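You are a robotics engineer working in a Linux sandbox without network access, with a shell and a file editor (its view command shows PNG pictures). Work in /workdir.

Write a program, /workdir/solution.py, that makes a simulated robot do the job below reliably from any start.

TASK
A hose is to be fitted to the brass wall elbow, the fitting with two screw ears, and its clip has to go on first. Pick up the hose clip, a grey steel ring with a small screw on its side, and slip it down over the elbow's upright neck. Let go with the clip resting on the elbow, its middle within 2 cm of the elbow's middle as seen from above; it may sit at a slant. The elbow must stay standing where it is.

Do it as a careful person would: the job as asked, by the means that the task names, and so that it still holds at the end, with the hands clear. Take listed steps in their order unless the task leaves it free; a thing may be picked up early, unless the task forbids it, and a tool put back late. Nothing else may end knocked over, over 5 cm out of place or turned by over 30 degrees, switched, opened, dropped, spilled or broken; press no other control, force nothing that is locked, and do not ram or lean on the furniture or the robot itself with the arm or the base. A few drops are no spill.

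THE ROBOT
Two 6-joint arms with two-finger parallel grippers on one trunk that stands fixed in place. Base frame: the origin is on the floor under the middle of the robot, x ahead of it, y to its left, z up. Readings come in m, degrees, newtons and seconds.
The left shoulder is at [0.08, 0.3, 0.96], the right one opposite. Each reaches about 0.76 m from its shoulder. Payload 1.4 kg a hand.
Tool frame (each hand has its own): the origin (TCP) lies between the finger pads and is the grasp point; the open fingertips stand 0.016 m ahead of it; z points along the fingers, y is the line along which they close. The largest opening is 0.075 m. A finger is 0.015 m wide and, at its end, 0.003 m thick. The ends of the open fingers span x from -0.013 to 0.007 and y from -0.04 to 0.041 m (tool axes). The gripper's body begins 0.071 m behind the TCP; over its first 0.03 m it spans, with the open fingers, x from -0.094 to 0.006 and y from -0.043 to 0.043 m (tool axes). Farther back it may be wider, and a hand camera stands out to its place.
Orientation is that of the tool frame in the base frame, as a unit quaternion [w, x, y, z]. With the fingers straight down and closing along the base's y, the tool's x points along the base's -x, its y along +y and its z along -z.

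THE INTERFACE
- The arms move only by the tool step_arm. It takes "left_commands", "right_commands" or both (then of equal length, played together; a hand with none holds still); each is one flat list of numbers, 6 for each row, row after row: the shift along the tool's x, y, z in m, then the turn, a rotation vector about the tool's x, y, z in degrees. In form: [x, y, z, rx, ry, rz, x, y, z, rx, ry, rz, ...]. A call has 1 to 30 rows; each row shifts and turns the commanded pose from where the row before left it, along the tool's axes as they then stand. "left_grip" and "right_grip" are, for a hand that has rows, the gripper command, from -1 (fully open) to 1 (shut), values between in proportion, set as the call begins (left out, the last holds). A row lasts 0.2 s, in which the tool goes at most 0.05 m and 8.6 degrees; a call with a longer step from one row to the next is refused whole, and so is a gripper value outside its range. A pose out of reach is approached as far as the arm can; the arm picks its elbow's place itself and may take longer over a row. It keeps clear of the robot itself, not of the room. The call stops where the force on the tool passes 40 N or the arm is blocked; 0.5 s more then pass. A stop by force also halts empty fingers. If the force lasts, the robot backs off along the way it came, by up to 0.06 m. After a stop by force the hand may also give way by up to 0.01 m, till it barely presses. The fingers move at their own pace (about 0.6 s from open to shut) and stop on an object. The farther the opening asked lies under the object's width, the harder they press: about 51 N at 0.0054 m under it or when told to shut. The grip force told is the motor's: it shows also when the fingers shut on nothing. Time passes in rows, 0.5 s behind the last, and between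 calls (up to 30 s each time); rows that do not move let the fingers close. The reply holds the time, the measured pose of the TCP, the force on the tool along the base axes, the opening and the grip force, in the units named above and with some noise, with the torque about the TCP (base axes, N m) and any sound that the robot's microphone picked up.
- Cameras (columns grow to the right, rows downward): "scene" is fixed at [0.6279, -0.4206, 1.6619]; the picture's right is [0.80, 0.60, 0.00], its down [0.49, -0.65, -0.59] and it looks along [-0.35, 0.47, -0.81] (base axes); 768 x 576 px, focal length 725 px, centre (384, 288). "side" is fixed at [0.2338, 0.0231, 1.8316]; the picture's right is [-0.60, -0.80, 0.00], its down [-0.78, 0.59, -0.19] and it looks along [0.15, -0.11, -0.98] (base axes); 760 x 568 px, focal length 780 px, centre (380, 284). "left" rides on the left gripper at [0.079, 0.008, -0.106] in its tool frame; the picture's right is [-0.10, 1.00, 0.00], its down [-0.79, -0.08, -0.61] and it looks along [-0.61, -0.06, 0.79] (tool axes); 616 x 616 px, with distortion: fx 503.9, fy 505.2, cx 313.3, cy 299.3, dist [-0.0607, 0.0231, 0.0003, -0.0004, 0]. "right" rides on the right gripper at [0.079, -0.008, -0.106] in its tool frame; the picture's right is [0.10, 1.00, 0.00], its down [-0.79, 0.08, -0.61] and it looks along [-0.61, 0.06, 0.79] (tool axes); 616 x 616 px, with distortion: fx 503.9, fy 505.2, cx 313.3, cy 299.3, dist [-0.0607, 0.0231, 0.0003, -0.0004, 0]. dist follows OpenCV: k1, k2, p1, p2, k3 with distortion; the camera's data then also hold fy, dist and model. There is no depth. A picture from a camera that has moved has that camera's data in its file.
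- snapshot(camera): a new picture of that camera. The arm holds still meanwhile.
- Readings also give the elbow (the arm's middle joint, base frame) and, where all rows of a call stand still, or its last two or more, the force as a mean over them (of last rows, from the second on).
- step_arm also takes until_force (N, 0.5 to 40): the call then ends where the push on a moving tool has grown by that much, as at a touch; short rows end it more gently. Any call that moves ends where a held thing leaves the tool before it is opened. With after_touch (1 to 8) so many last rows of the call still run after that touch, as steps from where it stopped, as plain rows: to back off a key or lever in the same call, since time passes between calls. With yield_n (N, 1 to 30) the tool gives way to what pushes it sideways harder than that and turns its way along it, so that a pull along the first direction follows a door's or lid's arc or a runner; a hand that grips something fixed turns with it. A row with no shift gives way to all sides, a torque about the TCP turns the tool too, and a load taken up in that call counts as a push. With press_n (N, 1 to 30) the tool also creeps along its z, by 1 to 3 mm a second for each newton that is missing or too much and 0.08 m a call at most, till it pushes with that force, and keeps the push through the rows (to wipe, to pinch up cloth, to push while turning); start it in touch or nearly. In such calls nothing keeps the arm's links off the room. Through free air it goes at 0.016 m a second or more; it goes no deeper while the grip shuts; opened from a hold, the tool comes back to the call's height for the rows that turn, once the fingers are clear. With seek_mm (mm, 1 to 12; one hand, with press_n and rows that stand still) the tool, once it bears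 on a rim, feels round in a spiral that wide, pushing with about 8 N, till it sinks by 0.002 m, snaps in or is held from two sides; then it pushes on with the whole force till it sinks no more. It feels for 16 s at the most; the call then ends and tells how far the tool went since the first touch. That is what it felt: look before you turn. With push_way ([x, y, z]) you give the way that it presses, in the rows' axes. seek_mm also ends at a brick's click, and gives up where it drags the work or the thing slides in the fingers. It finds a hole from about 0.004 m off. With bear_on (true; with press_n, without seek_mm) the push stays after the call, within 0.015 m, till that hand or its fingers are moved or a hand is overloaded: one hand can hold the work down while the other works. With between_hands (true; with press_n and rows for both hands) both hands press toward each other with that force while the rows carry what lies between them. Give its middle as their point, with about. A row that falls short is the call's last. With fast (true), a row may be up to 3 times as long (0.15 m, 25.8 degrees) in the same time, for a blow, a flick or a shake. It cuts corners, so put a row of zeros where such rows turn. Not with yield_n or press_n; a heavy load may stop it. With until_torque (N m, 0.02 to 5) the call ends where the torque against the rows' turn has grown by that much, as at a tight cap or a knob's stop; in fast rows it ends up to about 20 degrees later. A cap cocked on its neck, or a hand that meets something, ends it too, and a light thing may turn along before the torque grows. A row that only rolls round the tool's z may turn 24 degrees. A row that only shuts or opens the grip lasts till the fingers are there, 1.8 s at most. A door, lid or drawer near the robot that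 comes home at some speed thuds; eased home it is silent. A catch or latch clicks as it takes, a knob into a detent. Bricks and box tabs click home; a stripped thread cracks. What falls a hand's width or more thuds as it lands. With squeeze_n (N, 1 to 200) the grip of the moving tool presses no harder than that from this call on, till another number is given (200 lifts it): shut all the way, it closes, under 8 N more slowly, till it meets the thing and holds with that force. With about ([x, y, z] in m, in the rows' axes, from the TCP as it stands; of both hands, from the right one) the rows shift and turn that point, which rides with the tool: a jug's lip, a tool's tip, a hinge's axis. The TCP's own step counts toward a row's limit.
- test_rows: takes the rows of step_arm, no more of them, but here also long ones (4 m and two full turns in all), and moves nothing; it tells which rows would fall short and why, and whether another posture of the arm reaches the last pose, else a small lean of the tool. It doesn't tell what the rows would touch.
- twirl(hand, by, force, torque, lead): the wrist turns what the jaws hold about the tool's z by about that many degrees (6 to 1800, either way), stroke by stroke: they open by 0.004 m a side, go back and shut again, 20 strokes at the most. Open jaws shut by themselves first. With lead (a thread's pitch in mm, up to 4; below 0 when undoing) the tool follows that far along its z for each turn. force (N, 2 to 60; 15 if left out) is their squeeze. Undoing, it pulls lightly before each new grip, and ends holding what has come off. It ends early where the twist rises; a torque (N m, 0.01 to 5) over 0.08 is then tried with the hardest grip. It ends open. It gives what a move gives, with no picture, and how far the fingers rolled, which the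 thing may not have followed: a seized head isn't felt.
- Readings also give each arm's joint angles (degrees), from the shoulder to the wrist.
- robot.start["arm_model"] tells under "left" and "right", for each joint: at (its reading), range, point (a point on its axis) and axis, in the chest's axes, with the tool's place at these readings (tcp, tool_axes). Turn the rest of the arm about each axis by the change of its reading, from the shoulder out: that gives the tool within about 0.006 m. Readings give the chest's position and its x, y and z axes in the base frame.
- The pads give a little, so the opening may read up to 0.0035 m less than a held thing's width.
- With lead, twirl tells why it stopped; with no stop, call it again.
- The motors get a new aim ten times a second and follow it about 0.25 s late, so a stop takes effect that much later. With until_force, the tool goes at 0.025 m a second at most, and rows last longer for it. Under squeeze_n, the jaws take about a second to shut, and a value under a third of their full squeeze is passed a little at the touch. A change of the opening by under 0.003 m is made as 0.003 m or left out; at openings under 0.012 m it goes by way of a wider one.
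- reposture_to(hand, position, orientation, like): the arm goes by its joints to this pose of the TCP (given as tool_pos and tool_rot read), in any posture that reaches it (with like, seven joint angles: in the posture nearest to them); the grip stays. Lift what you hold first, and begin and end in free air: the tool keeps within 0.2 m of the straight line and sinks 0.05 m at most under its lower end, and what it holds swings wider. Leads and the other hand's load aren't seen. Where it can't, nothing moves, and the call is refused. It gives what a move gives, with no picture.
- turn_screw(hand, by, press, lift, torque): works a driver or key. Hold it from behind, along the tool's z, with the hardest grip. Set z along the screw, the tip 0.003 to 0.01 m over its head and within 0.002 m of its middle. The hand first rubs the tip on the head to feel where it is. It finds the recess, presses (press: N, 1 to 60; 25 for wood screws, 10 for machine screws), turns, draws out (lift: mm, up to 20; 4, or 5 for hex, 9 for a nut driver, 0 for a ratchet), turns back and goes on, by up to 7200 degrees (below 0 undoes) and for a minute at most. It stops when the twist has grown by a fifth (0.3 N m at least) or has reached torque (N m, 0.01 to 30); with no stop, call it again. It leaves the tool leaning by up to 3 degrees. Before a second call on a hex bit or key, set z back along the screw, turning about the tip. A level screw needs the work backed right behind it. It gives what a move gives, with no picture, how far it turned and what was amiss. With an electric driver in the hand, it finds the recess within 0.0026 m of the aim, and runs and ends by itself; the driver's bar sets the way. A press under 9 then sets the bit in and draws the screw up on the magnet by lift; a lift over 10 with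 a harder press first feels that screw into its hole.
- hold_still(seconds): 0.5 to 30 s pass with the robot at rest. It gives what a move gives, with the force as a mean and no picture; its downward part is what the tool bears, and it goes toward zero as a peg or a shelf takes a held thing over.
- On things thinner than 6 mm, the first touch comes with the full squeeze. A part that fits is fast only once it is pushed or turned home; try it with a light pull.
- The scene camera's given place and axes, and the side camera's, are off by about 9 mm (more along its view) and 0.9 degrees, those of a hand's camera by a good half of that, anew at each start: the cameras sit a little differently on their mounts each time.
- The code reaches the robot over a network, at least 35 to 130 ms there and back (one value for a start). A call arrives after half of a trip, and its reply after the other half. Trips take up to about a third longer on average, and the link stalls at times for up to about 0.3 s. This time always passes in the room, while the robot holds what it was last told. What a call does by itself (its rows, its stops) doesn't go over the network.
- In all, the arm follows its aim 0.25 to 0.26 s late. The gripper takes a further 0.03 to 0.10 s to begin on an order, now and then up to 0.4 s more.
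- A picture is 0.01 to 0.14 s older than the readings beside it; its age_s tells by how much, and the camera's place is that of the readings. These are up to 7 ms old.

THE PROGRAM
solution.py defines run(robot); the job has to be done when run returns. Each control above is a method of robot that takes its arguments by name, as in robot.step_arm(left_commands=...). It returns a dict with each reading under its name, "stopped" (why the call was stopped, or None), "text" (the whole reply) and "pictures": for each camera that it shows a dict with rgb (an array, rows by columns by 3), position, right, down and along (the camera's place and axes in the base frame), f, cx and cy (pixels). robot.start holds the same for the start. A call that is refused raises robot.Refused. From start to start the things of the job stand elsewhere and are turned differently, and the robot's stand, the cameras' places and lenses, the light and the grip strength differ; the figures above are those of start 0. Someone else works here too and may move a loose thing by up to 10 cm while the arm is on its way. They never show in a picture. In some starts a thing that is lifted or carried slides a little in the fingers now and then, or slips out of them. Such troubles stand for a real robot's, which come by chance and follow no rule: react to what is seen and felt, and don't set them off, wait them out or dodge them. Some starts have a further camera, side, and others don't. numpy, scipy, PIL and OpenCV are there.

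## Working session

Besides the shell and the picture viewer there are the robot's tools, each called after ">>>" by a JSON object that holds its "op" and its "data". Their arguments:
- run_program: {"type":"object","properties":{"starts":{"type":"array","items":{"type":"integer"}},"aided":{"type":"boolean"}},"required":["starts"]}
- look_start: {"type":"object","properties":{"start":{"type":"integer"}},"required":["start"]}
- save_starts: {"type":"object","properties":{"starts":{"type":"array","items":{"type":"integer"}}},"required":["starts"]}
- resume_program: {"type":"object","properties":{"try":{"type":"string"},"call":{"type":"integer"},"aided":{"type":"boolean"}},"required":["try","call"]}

Start 0 reads:
clock: 0.0
left_tool_pos: [0.3068, 0.2976, 0.8854]
left_tool_rot: [0.003, 0.004, 1.0, -0.003]
left_wrist_force: [0.0, -0.7, -0.5]
left_torque: [0.04, 0.0, -0.02]
left_grip_width: 0.075
left_finger_force: 0.0
left_joint angles: [0.3, 7.9, 0.0, 118.2, 53.7, 89.6, -0.2]
left_elbow: [0.116, 0.2999, 1.222]
right_tool_pos: [0.3064, -0.2979, 0.8846]
right_tool_rot: [0.003, -0.005, 1.0, 0.003]
right_wrist_force: [-0.9, -0.1, -0.8]
right_torque: [0.0, -0.01, -0.02]
right_grip_width: 0.075
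right_finger_force: 0.1
right_joint angles: [0.3, 7.9, 0.0, 118.3, 53.5, 89.7, -0.3]
right_elbow: [0.1161, -0.3001, 1.221]
chest position: [0.0004, -0.0002, 0.96]
chest axes: [[1.0, 0.0, 0.0], [0.0, 1.0, 0.0], [0.0, 0.0, 1.0]]
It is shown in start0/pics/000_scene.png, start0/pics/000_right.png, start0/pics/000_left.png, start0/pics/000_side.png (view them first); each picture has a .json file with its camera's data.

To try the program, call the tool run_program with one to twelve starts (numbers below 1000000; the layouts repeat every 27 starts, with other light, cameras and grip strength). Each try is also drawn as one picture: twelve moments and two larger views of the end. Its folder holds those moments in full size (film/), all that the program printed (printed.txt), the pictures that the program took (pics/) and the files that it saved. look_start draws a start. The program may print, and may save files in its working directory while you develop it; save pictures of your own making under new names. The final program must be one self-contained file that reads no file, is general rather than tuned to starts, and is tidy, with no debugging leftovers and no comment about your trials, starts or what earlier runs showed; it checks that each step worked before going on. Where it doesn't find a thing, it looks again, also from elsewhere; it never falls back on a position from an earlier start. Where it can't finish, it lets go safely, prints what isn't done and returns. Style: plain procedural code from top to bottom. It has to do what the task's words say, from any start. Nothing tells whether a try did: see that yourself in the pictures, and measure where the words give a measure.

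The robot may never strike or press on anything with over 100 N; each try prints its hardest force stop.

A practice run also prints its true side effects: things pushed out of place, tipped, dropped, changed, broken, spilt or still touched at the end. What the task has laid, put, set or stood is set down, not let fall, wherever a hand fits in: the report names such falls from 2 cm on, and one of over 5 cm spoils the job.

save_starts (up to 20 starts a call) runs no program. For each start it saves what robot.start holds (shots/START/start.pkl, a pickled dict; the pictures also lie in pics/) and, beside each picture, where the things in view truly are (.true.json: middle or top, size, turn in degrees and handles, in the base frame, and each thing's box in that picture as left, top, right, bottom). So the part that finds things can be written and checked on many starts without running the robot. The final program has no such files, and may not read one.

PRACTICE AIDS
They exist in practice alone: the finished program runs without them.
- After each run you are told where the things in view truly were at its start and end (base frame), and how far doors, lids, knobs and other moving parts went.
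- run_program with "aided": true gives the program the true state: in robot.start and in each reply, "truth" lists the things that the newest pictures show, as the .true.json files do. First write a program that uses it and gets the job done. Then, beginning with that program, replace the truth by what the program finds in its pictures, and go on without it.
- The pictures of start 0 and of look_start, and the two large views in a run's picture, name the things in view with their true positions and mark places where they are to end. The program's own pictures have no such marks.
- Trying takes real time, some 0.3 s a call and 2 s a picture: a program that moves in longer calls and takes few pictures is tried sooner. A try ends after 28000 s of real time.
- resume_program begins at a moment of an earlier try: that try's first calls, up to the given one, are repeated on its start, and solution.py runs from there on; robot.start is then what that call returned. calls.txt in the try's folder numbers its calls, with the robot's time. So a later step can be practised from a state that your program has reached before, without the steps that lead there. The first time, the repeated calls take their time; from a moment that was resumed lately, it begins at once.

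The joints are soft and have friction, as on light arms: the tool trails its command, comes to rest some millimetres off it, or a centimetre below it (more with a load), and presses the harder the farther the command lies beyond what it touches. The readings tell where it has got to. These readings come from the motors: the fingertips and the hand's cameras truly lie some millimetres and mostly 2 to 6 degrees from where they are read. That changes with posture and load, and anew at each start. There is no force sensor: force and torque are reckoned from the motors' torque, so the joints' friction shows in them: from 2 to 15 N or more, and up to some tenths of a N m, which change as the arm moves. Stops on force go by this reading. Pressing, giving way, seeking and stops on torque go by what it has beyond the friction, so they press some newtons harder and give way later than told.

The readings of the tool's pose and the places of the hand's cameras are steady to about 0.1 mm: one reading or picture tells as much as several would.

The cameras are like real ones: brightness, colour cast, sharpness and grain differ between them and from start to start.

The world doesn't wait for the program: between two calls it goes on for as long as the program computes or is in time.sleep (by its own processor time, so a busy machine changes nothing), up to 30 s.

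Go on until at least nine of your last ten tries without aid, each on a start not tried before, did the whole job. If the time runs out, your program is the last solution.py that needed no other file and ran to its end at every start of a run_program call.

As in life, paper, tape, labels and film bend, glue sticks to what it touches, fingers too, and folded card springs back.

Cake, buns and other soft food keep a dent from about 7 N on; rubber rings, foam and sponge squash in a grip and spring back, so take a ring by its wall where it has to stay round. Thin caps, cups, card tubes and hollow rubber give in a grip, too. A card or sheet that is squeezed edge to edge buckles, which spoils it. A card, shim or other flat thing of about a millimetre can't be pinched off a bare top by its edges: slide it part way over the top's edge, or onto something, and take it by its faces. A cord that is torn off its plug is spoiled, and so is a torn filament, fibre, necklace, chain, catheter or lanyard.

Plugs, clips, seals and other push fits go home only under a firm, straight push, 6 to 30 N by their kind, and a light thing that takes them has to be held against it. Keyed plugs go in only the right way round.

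```bash
cd /workdir; ls -laR . | head -50; cat start0/pics/*.json; nproc; free -g; python3 -c "import sys,numpy,scipy,cv2,PIL;print(sys.version,numpy.__version__,scipy.__version__,cv2.__version__,PIL.__version__)"; pip list 2>/dev/null
```

```text
.:
total 16
drwxr-xr-x  4 agent agent 4096 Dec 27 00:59 .
drwxr-xr-x 22 root  root  4096 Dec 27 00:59 ..
drwxr-xr-x  2 agent agent 4096 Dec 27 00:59 pics
drwxr-xr-x  3 agent agent 4096 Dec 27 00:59 start0

./pics:
total 8
drwxr-xr-x 2 agent agent 4096 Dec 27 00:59 .
drwxr-xr-x 4 agent agent 4096 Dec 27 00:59 ..

./start0:
total 12
drwxr-xr-x 3 agent agent 4096 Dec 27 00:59 .
drwxr-xr-x 4 agent agent 4096 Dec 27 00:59 ..
drwxr-xr-x 2 agent agent 4096 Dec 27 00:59 pics

./start0/pics:
total 2344
drwxr-xr-x 2 agent agent   4096 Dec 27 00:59 .
drwxr-xr-x 3 agent agent   4096 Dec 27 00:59 ..
-rw-r--r-- 1 agent agent    278 Jan  1  1970 000_left.json
-rw-r--r-- 1 agent agent 350011 Jan  1  1970 000_left.png
-rw-r--r-- 1 agent agent    276 Jan  1  1970 000_right.json
-rw-r--r-- 1 agent agent 507696 Jan  1  1970 000_right.png
-rw-r--r-- 1 agent agent    198 Jan  1  1970 000_scene.json
-rw-r--r-- 1 agent agent 796520 Jan  1  1970 000_scene.png
-rw-r--r-- 1 agent agent    199 Jan  1  1970 000_side.json
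-rw-r--r-- 1 agent agent 712970 Jan  1  1970 000_side.png
{"position": [0.2266, 0.3066, 0.992], "right": [0.1076, 0.9942, -0.0064], "down": [0.7833, -0.0808, 0.6163], "along": [0.6123, -0.0714, -0.7875], "f": 503.9, "cx": 313.3, "cy": 299.3, "fy": 505.2, "dist": [-0.0607, 0.0231, 0.0003, -0.0004, 0], "model": "radial", "age_s": 0.105}{"position": [0.2272, -0.3076, 0.9913], "right": [-0.1071, 0.9943, 0.0054], "down": [0.7836, 0.0811, 0.616], "along": [0.612, 0.0702, -0.7878], "f": 503.9, "cx": 313.3, "cy": 299.3, "fy": 505.2, "dist": [-0.0607, 0.0231, 0.0003, -0.0004, 0], "model": "radial", "age_s": 0.089}{"position": [0.6279, -0.4206, 1.6619], "right": [0.7966, 0.6045, 0.0], "down": [0.4895, -0.6451, -0.5867], "along": [-0.3546, 0.4674, -0.8098], "f": 724.6, "cx": 384.0, "cy": 288.0, "age_s": 0.114}{"position": [0.2338, 0.0231, 1.8316], "right": [-0.6031, -0.7977, 0.0], "down": [-0.7839, 0.5926, -0.1852], "along": [0.1478, -0.1117, -0.9827], "f": 780.3, "cx": 380.0, "cy": 284.0, "age_s": 0.113}2
               total        used        free      shared  buff/cache   available
Mem:               3           0           3           0           0           3
Swap:              0           0           0
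3.13.15 (main, Aug  5 2026, 12:25:43) [GCC 15.3.0] 2.3.5 1.16.1 4.12.0 12.3.0
```

View /workdir/start0/pics/000_scene.png

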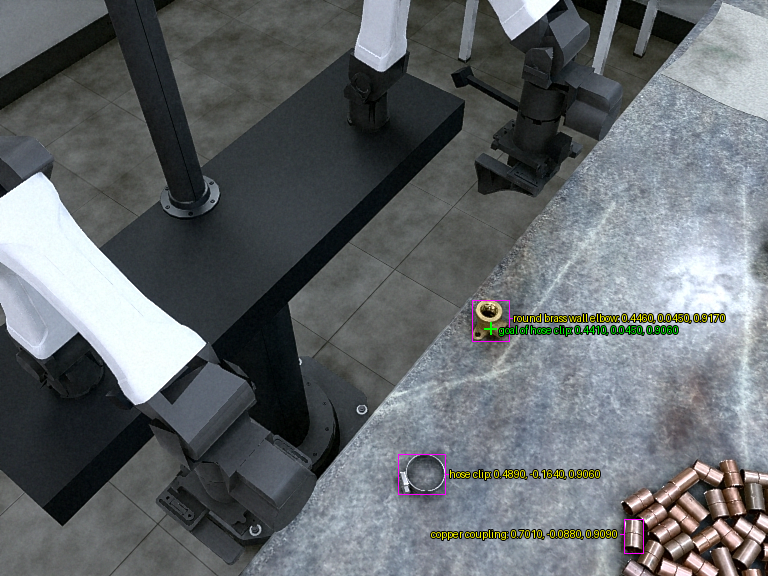

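View /workdir/start0/pics/000_side.png

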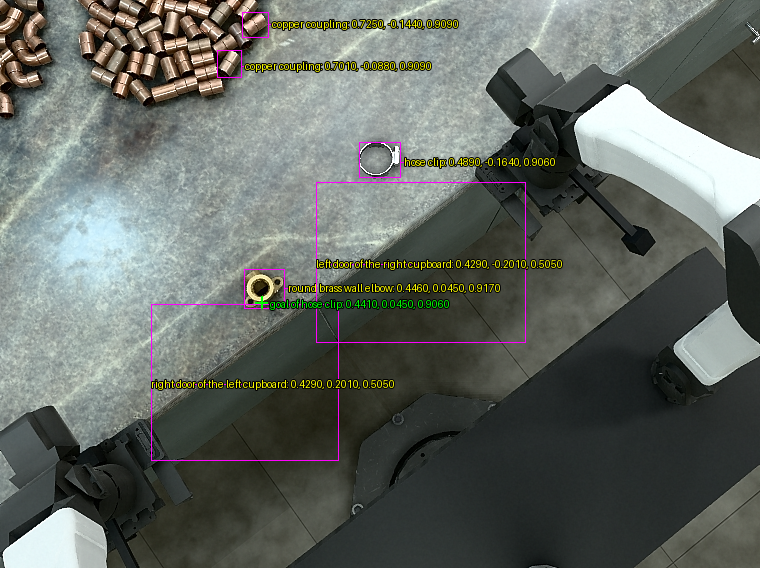

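View /workdir/start0/pics/000_right.png

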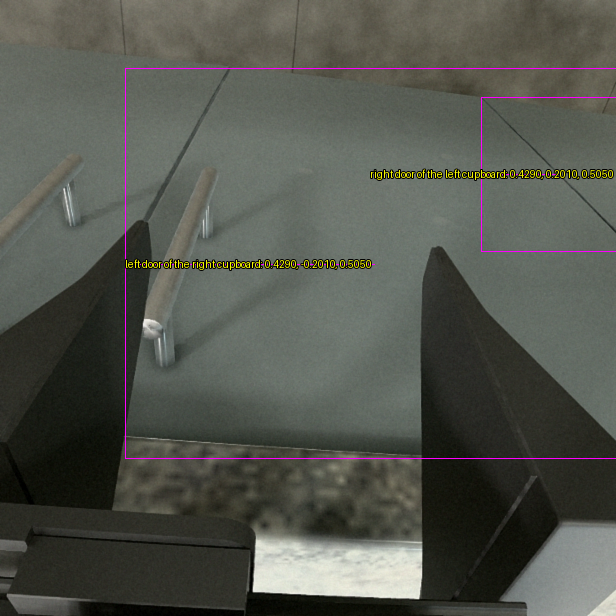

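View /workdir/start0/pics/000_left.png

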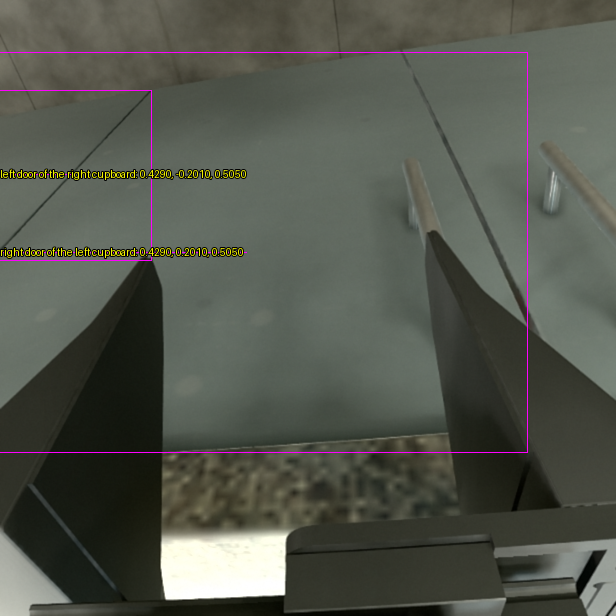

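>>> {"op": "save_starts", "data": {"starts": [0,1,2,3,4,5,6,7,8,9,10,11,12,13,14,15,16,17,18,19]}}

```text
shots/0: start.pkl, pics/000_scene.true.json, pics/000_right.true.json, pics/000_left.true.json, pics/000_side.true.json
shots/1: start.pkl, pics/000_scene.true.json, pics/000_right.true.json, pics/000_left.true.json, pics/000_side.true.json
shots/2: start.pkl, pics/000_scene.true.json, pics/000_right.true.json, pics/000_left.true.json, pics/000_side.true.json
shots/3: start.pkl, pics/000_scene.true.json, pics/000_right.true.json, pics/000_left.true.json, pics/000_side.true.json
shots/4: start.pkl, pics/000_scene.true.json, pics/000_right.true.json, pics/000_left.true.json, pics/000_side.true.json
shots/5: start.pkl, pics/000_scene.true.json, pics/000_right.true.json, pics/000_left.true.json, pics/000_side.true.json
shots/6: start.pkl, pics/000_scene.true.json, pics/000_right.true.json, pics/000_left.true.json, pics/000_side.true.json
shots/7: start.pkl, pics/000_scene.true.json, pics/000_right.true.json, pics/000_left.true.json, pics/000_side.true.json
shots/8: start.pkl, pics/000_scene.true.json, pics/000_right.true.json, pics/000_left.true.json, pics/000_side.true.json
shots/9: start.pkl, pics/000_scene.true.json, pics/000_right.true.json, pics/000_left.true.json, pics/000_side.true.json
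shots/10: start.pkl, pics/000_scene.true.json, pics/000_right.true.json, pics/000_left.true.json, pics/000_side.true.json
shots/11: start.pkl, pics/000_scene.true.json, pics/000_right.true.json, pics/000_left.true.json, pics/000_side.true.json
shots/12: start.pkl, pics/000_scene.true.json, pics/000_right.true.json, pics/000_left.true.json, pics/000_side.true.json
shots/13: start.pkl, pics/000_scene.true.json, pics/000_right.true.json, pics/000_left.true.json, pics/000_side.true.json
shots/14: start.pkl, pics/000_scene.true.json, pics/000_right.true.json, pics/000_left.true.json, pics/000_side.true.json
shots/15: start.pkl, pics/000_scene.true.json, pics/000_right.true.json, pics/000_left.true.json, pics/000_side.true.json
shots/16: start.pkl, pics/000_scene.true.json, pics/000_right.true.json, pics/000_left.true.json, pics/000_side.true.json
shots/17: start.pkl, pics/000_scene.true.json, pics/000_right.true.json, pics/000_left.true.json, pics/000_side.true.json
shots/18: start.pkl, pics/000_scene.true.json, pics/000_right.true.json, pics/000_left.true.json, pics/000_side.true.json
shots/19: start.pkl, pics/000_scene.true.json, pics/000_right.true.json, pics/000_left.true.json, pics/000_side.true.json
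```

```bash
cd /workdir; ls -R shots/0; cat shots/0/pics/000_scene.true.json; echo; python3 -c "
import pickle
s=pickle.load(open('shots/0/start.pkl','rb'))
for k,v in s.items():
    if k=='pictures':
        for c,p in v.items(): print(c,{a:(b if a!='rgb' else b.shape) for a,b in p.items()})
    else: print(k,':',v)
"
```

```text
shots/0:
pics
start.pkl

shots/0/pics:
000_left.json
000_left.png
000_left.true.json
000_right.json
000_right.png
000_right.true.json
000_scene.json
000_scene.png
000_scene.true.json
000_side.json
000_side.png
000_side.true.json
{"time_s": 0.0, "things": [{"name": "hose clip", "centre": [0.489, -0.164, 0.906], "size": [0.042, 0.049, 0.012], "yaw": -37.0, "tilt": 0, "foot_top_z": [0.9, 0.912], "box": [398, 454, 445, 494]}, {"name": "round brass wall elbow", "centre": [0.446, 0.045, 0.917], "size": [0.054, 0.041, 0.034], "yaw": 90.0, "tilt": 0, "foot_top_z": [0.9, 0.933], "box": [472, 300, 509, 341]}, {"name": "left door of the right cupboard", "centre": [0.429, -0.201, 0.505], "handles": [[0.382, -0.353, 0.736]], "moves": "turns", "axis": [0.0, 0.0, -1.0], "pivot": [0.42, -0.001, 0.504], "now": 0.0, "shut_open": [0.0, 108.0]}, {"name": "right door of the left cupboard", "centre": [0.429, 0.201, 0.505], "handles": [[0.382, 0.354, 0.736]], "moves": "turns", "axis": [0.0, 0.0, 1.0], "pivot": [0.42, 0.002, 0.504], "now": 0.0, "shut_open": [0.0, 108.0]}, {"name": "copper coupling", "centre": [0.725, -0.144, 0.909], "size": [0.028, 0.017, 0.017], "yaw": -90.0, "tilt": 0, "foot_top_z": [0.9, 0.917]}, {"name": "copper coupling", "centre": [0.701, -0.088, 0.909], "size": [0.028, 0.017, 0.017], "yaw": -67.0, "tilt": 0, "foot_top_z": [0.9, 0.917], "box": [624, 519, 643, 553]}]}
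stopped : None
text : clock: 0.0
left_tool_pos: [0.3068, 0.2976, 0.8854]
left_tool_rot: [0.003, 0.004, 1.0, -0.003]
left_wrist_force: [0.0, -0.7, -0.5]
left_torque: [0.04, 0.0, -0.02]
left_grip_width: 0.075
left_finger_force: 0.0
left_joint angles: [0.3, 7.9, 0.0, 118.2, 53.7, 89.6, -0.2]
left_elbow: [0.116, 0.2999, 1.222]
right_tool_pos: [0.3064, -0.2979, 0.8846]
right_tool_rot: [0.003, -0.005, 1.0, 0.003]
right_wrist_force: [-0.9, -0.1, -0.8]
right_torque: [0.0, -0.01, -0.02]
right_grip_width: 0.075
right_finger_force: 0.1
right_joint angles: [0.3, 7.9, 0.0, 118.3, 53.5, 89.7, -0.3]
right_elbow: [0.1161, -0.3001, 1.221]
chest position: [0.0004, -0.0002, 0.96]
chest axes: [[1.0, 0.0, 0.0], [0.0, 1.0, 0.0], [0.0, 0.0, 1.0]]
clock : 0.0
left_tool_pos : [0.3068, 0.2976, 0.8854]
left_tool_rot : [0.003, 0.004, 1.0, -0.003]
left_wrist_force : [0.0, -0.7, -0.5]
left_torque : [0.04, 0.0, -0.02]
left_grip_width : 0.075
left_finger_force : 0.0
left_joint angles : [0.3, 7.9, 0.0, 118.2, 53.7, 89.6, -0.2]
left_elbow : [0.116, 0.2999, 1.222]
right_tool_pos : [0.3064, -0.2979, 0.8846]
right_tool_rot : [0.003, -0.005, 1.0, 0.003]
right_wrist_force : [-0.9, -0.1, -0.8]
right_torque : [0.0, -0.01, -0.02]
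right_grip_width : 0.075
right_finger_force : 0.1
right_joint angles : [0.3, 7.9, 0.0, 118.3, 53.5, 89.7, -0.3]
right_elbow : [0.1161, -0.3001, 1.221]
chest position : [0.0004, -0.0002, 0.96]
chest axes : [[1.0, 0.0, 0.0], [0.0, 1.0, 0.0], [0.0, 0.0, 1.0]]
scene {'position': array([ 0.6279, -0.4206,  1.6619]), 'right': array([0.7966, 0.6045, 0.    ]), 'down': array([ 0.4895, -0.6451, -0.5867]), 'along': array([-0.3546,  0.4674, -0.8098]), 'f': 724.6, 'cx': 384.0, 'cy': 288.0, 'age_s': 0.114, 'rgb': (576, 768, 3)}
right {'position': array([ 0.2272, -0.3076,  0.9913]), 'right': array([-0.1071,  0.9943,  0.0054]), 'down': array([0.7836, 0.0811, 0.616 ]), 'along': array([ 0.612 ,  0.0702, -0.7878]), 'f': 503.9, 'cx': 313.3, 'cy': 299.3, 'fy': 505.2, 'dist': array([-0.0607,  0.0231,  0.0003, -0.0004,  0.    ]), 'model': 'radial', 'age_s': 0.089, 'rgb': (616, 616, 3)}
left {'position': array([0.2266, 0.3066, 0.992 ]), 'right': array([ 0.1076,  0.9942, -0.0064]), 'down': array([ 0.7833, -0.0808,  0.6163]), 'along': array([ 0.6123, -0.0714, -0.7875]), 'f': 503.9, 'cx': 313.3, 'cy': 299.3, 'fy': 505.2, 'dist': array([-0.0607,  0.0231,  0.0003, -0.0004,  0.    ]), 'model': 'radial', 'age_s': 0.105, 'rgb': (616, 616, 3)}
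side {'position': array([0.2338, 0.0231, 1.8316]), 'right': array([-0.6031, -0.7977,  0.    ]), 'down': array([-0.7839,  0.5926, -0.1852]), 'along': array([ 0.1478, -0.1117, -0.9827]), 'f': 780.3, 'cx': 380.0, 'cy': 284.0, 'age_s': 0.113, 'rgb': (568, 760, 3)}
arm_model : {'left': {'at': [0.33, 7.87, 0.0, 118.21, 53.65, 89.6, -0.21], 'range': [[-148.0, 173.0], [-88.0, 118.0], [0.0, 0.0], [2.0, 175.0], [-88.0, 88.0], [2.0, 178.0], [-118.0, 118.0]], 'point': [[0.06, 0.3, -0.0409], [0.08, 0.2999, 0.0], [0.08, 0.2999, 0.0], [0.1162, 0.2997, 0.2615], [0.3495, 0.2983, 0.1657], [0.3893, 0.2981, 0.0919], [0.35, 0.2981, 0.0564]], 'axis': [[0.0, 0.0, -1.0], [0.0057, 1.0, 0.0], [0.0, 0.0, 0.0], [0.0057, 1.0, 0.0], [0.0057, 1.0, 0.0], [1.0, -0.0057, 0.0047], [-0.0046, 0.0071, 1.0]], 'slides': [False, False, False, False, False, False, False], 'tcp': [0.3066, 0.2976, -0.0748], 'tool_axes': [[-0.9999, 0.0094, -0.0047], [0.0094, 0.9999, -0.007], [0.0046, -0.0071, -1.0]]}, 'right': {'at': [0.29, 7.9, 0.0, 118.34, 53.5, 89.67, -0.29], 'range': [[-148.0, 173.0], [-88.0, 118.0], [0.0, 0.0], [2.0, 175.0], [-88.0, 88.0], [2.0, 178.0], [-118.0, 118.0]], 'point': [[0.06, -0.3, -0.0409], [0.08, -0.2999, 0.0], [0.08, -0.2999, 0.0], [0.1163, -0.2997, 0.2615], [0.3494, -0.2985, 0.1651], [0.3892, -0.2983, 0.0912], [0.3499, -0.2983, 0.0558]], 'axis': [[0.0, 0.0, 1.0], [-0.0051, 1.0, 0.0], [0.0, 0.0, 0.0], [-0.0051, 1.0, 0.0], [-0.0051, 1.0, 0.0], [-1.0, -0.0051, -0.0045], [0.0045, 0.0057, -1.0]], 'slides': [False, False, False, False, False, False, False], 'tcp': [0.3064, -0.298, -0.0754], 'tool_axes': [[-0.9999, -0.0103, -0.0045], [-0.0103, 0.9999, 0.0057], [0.0045, 0.0057, -1.0]]}}
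```

>>> {"op": "save_starts", "data": {"starts": [20,21,22,23,24,25,26,27,28,29,30,31,32,33,34,35,36,37,38,39]}}

```text
shots/20: start.pkl, pics/000_scene.true.json, pics/000_right.true.json, pics/000_left.true.json, pics/000_side.true.json
shots/21: start.pkl, pics/000_scene.true.json, pics/000_right.true.json, pics/000_left.true.json, pics/000_side.true.json
shots/22: start.pkl, pics/000_scene.true.json, pics/000_right.true.json, pics/000_left.true.json, pics/000_side.true.json
shots/23: start.pkl, pics/000_scene.true.json, pics/000_right.true.json, pics/000_left.true.json, pics/000_side.true.json
shots/24: start.pkl, pics/000_scene.true.json, pics/000_right.true.json, pics/000_left.true.json, pics/000_side.true.json
shots/25: start.pkl, pics/000_scene.true.json, pics/000_right.true.json, pics/000_left.true.json, pics/000_side.true.json
shots/26: start.pkl, pics/000_scene.true.json, pics/000_right.true.json, pics/000_left.true.json, pics/000_side.true.json
shots/27: start.pkl, pics/000_scene.true.json, pics/000_right.true.json, pics/000_left.true.json, pics/000_side.true.json
shots/28: start.pkl, pics/000_scene.true.json, pics/000_right.true.json, pics/000_left.true.json, pics/000_side.true.json
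shots/29: start.pkl, pics/000_scene.true.json, pics/000_right.true.json, pics/000_left.true.json, pics/000_side.true.json
shots/30: start.pkl, pics/000_scene.true.json, pics/000_right.true.json, pics/000_left.true.json, pics/000_side.true.json
shots/31: start.pkl, pics/000_scene.true.json, pics/000_right.true.json, pics/000_left.true.json, pics/000_side.true.json
shots/32: start.pkl, pics/000_scene.true.json, pics/000_right.true.json, pics/000_left.true.json, pics/000_side.true.json
shots/33: start.pkl, pics/000_scene.true.json, pics/000_right.true.json, pics/000_left.true.json, pics/000_side.true.json
shots/34: start.pkl, pics/000_scene.true.json, pics/000_right.true.json, pics/000_left.true.json, pics/000_side.true.json
shots/35: start.pkl, pics/000_scene.true.json, pics/000_right.true.json, pics/000_left.true.json, pics/000_side.true.json
shots/36: start.pkl, pics/000_scene.true.json, pics/000_right.true.json, pics/000_left.true.json, pics/000_side.true.json
shots/37: start.pkl, pics/000_scene.true.json, pics/000_right.true.json, pics/000_left.true.json, pics/000_side.true.json
shots/38: start.pkl, pics/000_scene.true.json, pics/000_right.true.json, pics/000_left.true.json, pics/000_side.true.json
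shots/39: start.pkl, pics/000_scene.true.json, pics/000_right.true.json, pics/000_left.true.json, pics/000_side.true.json
```

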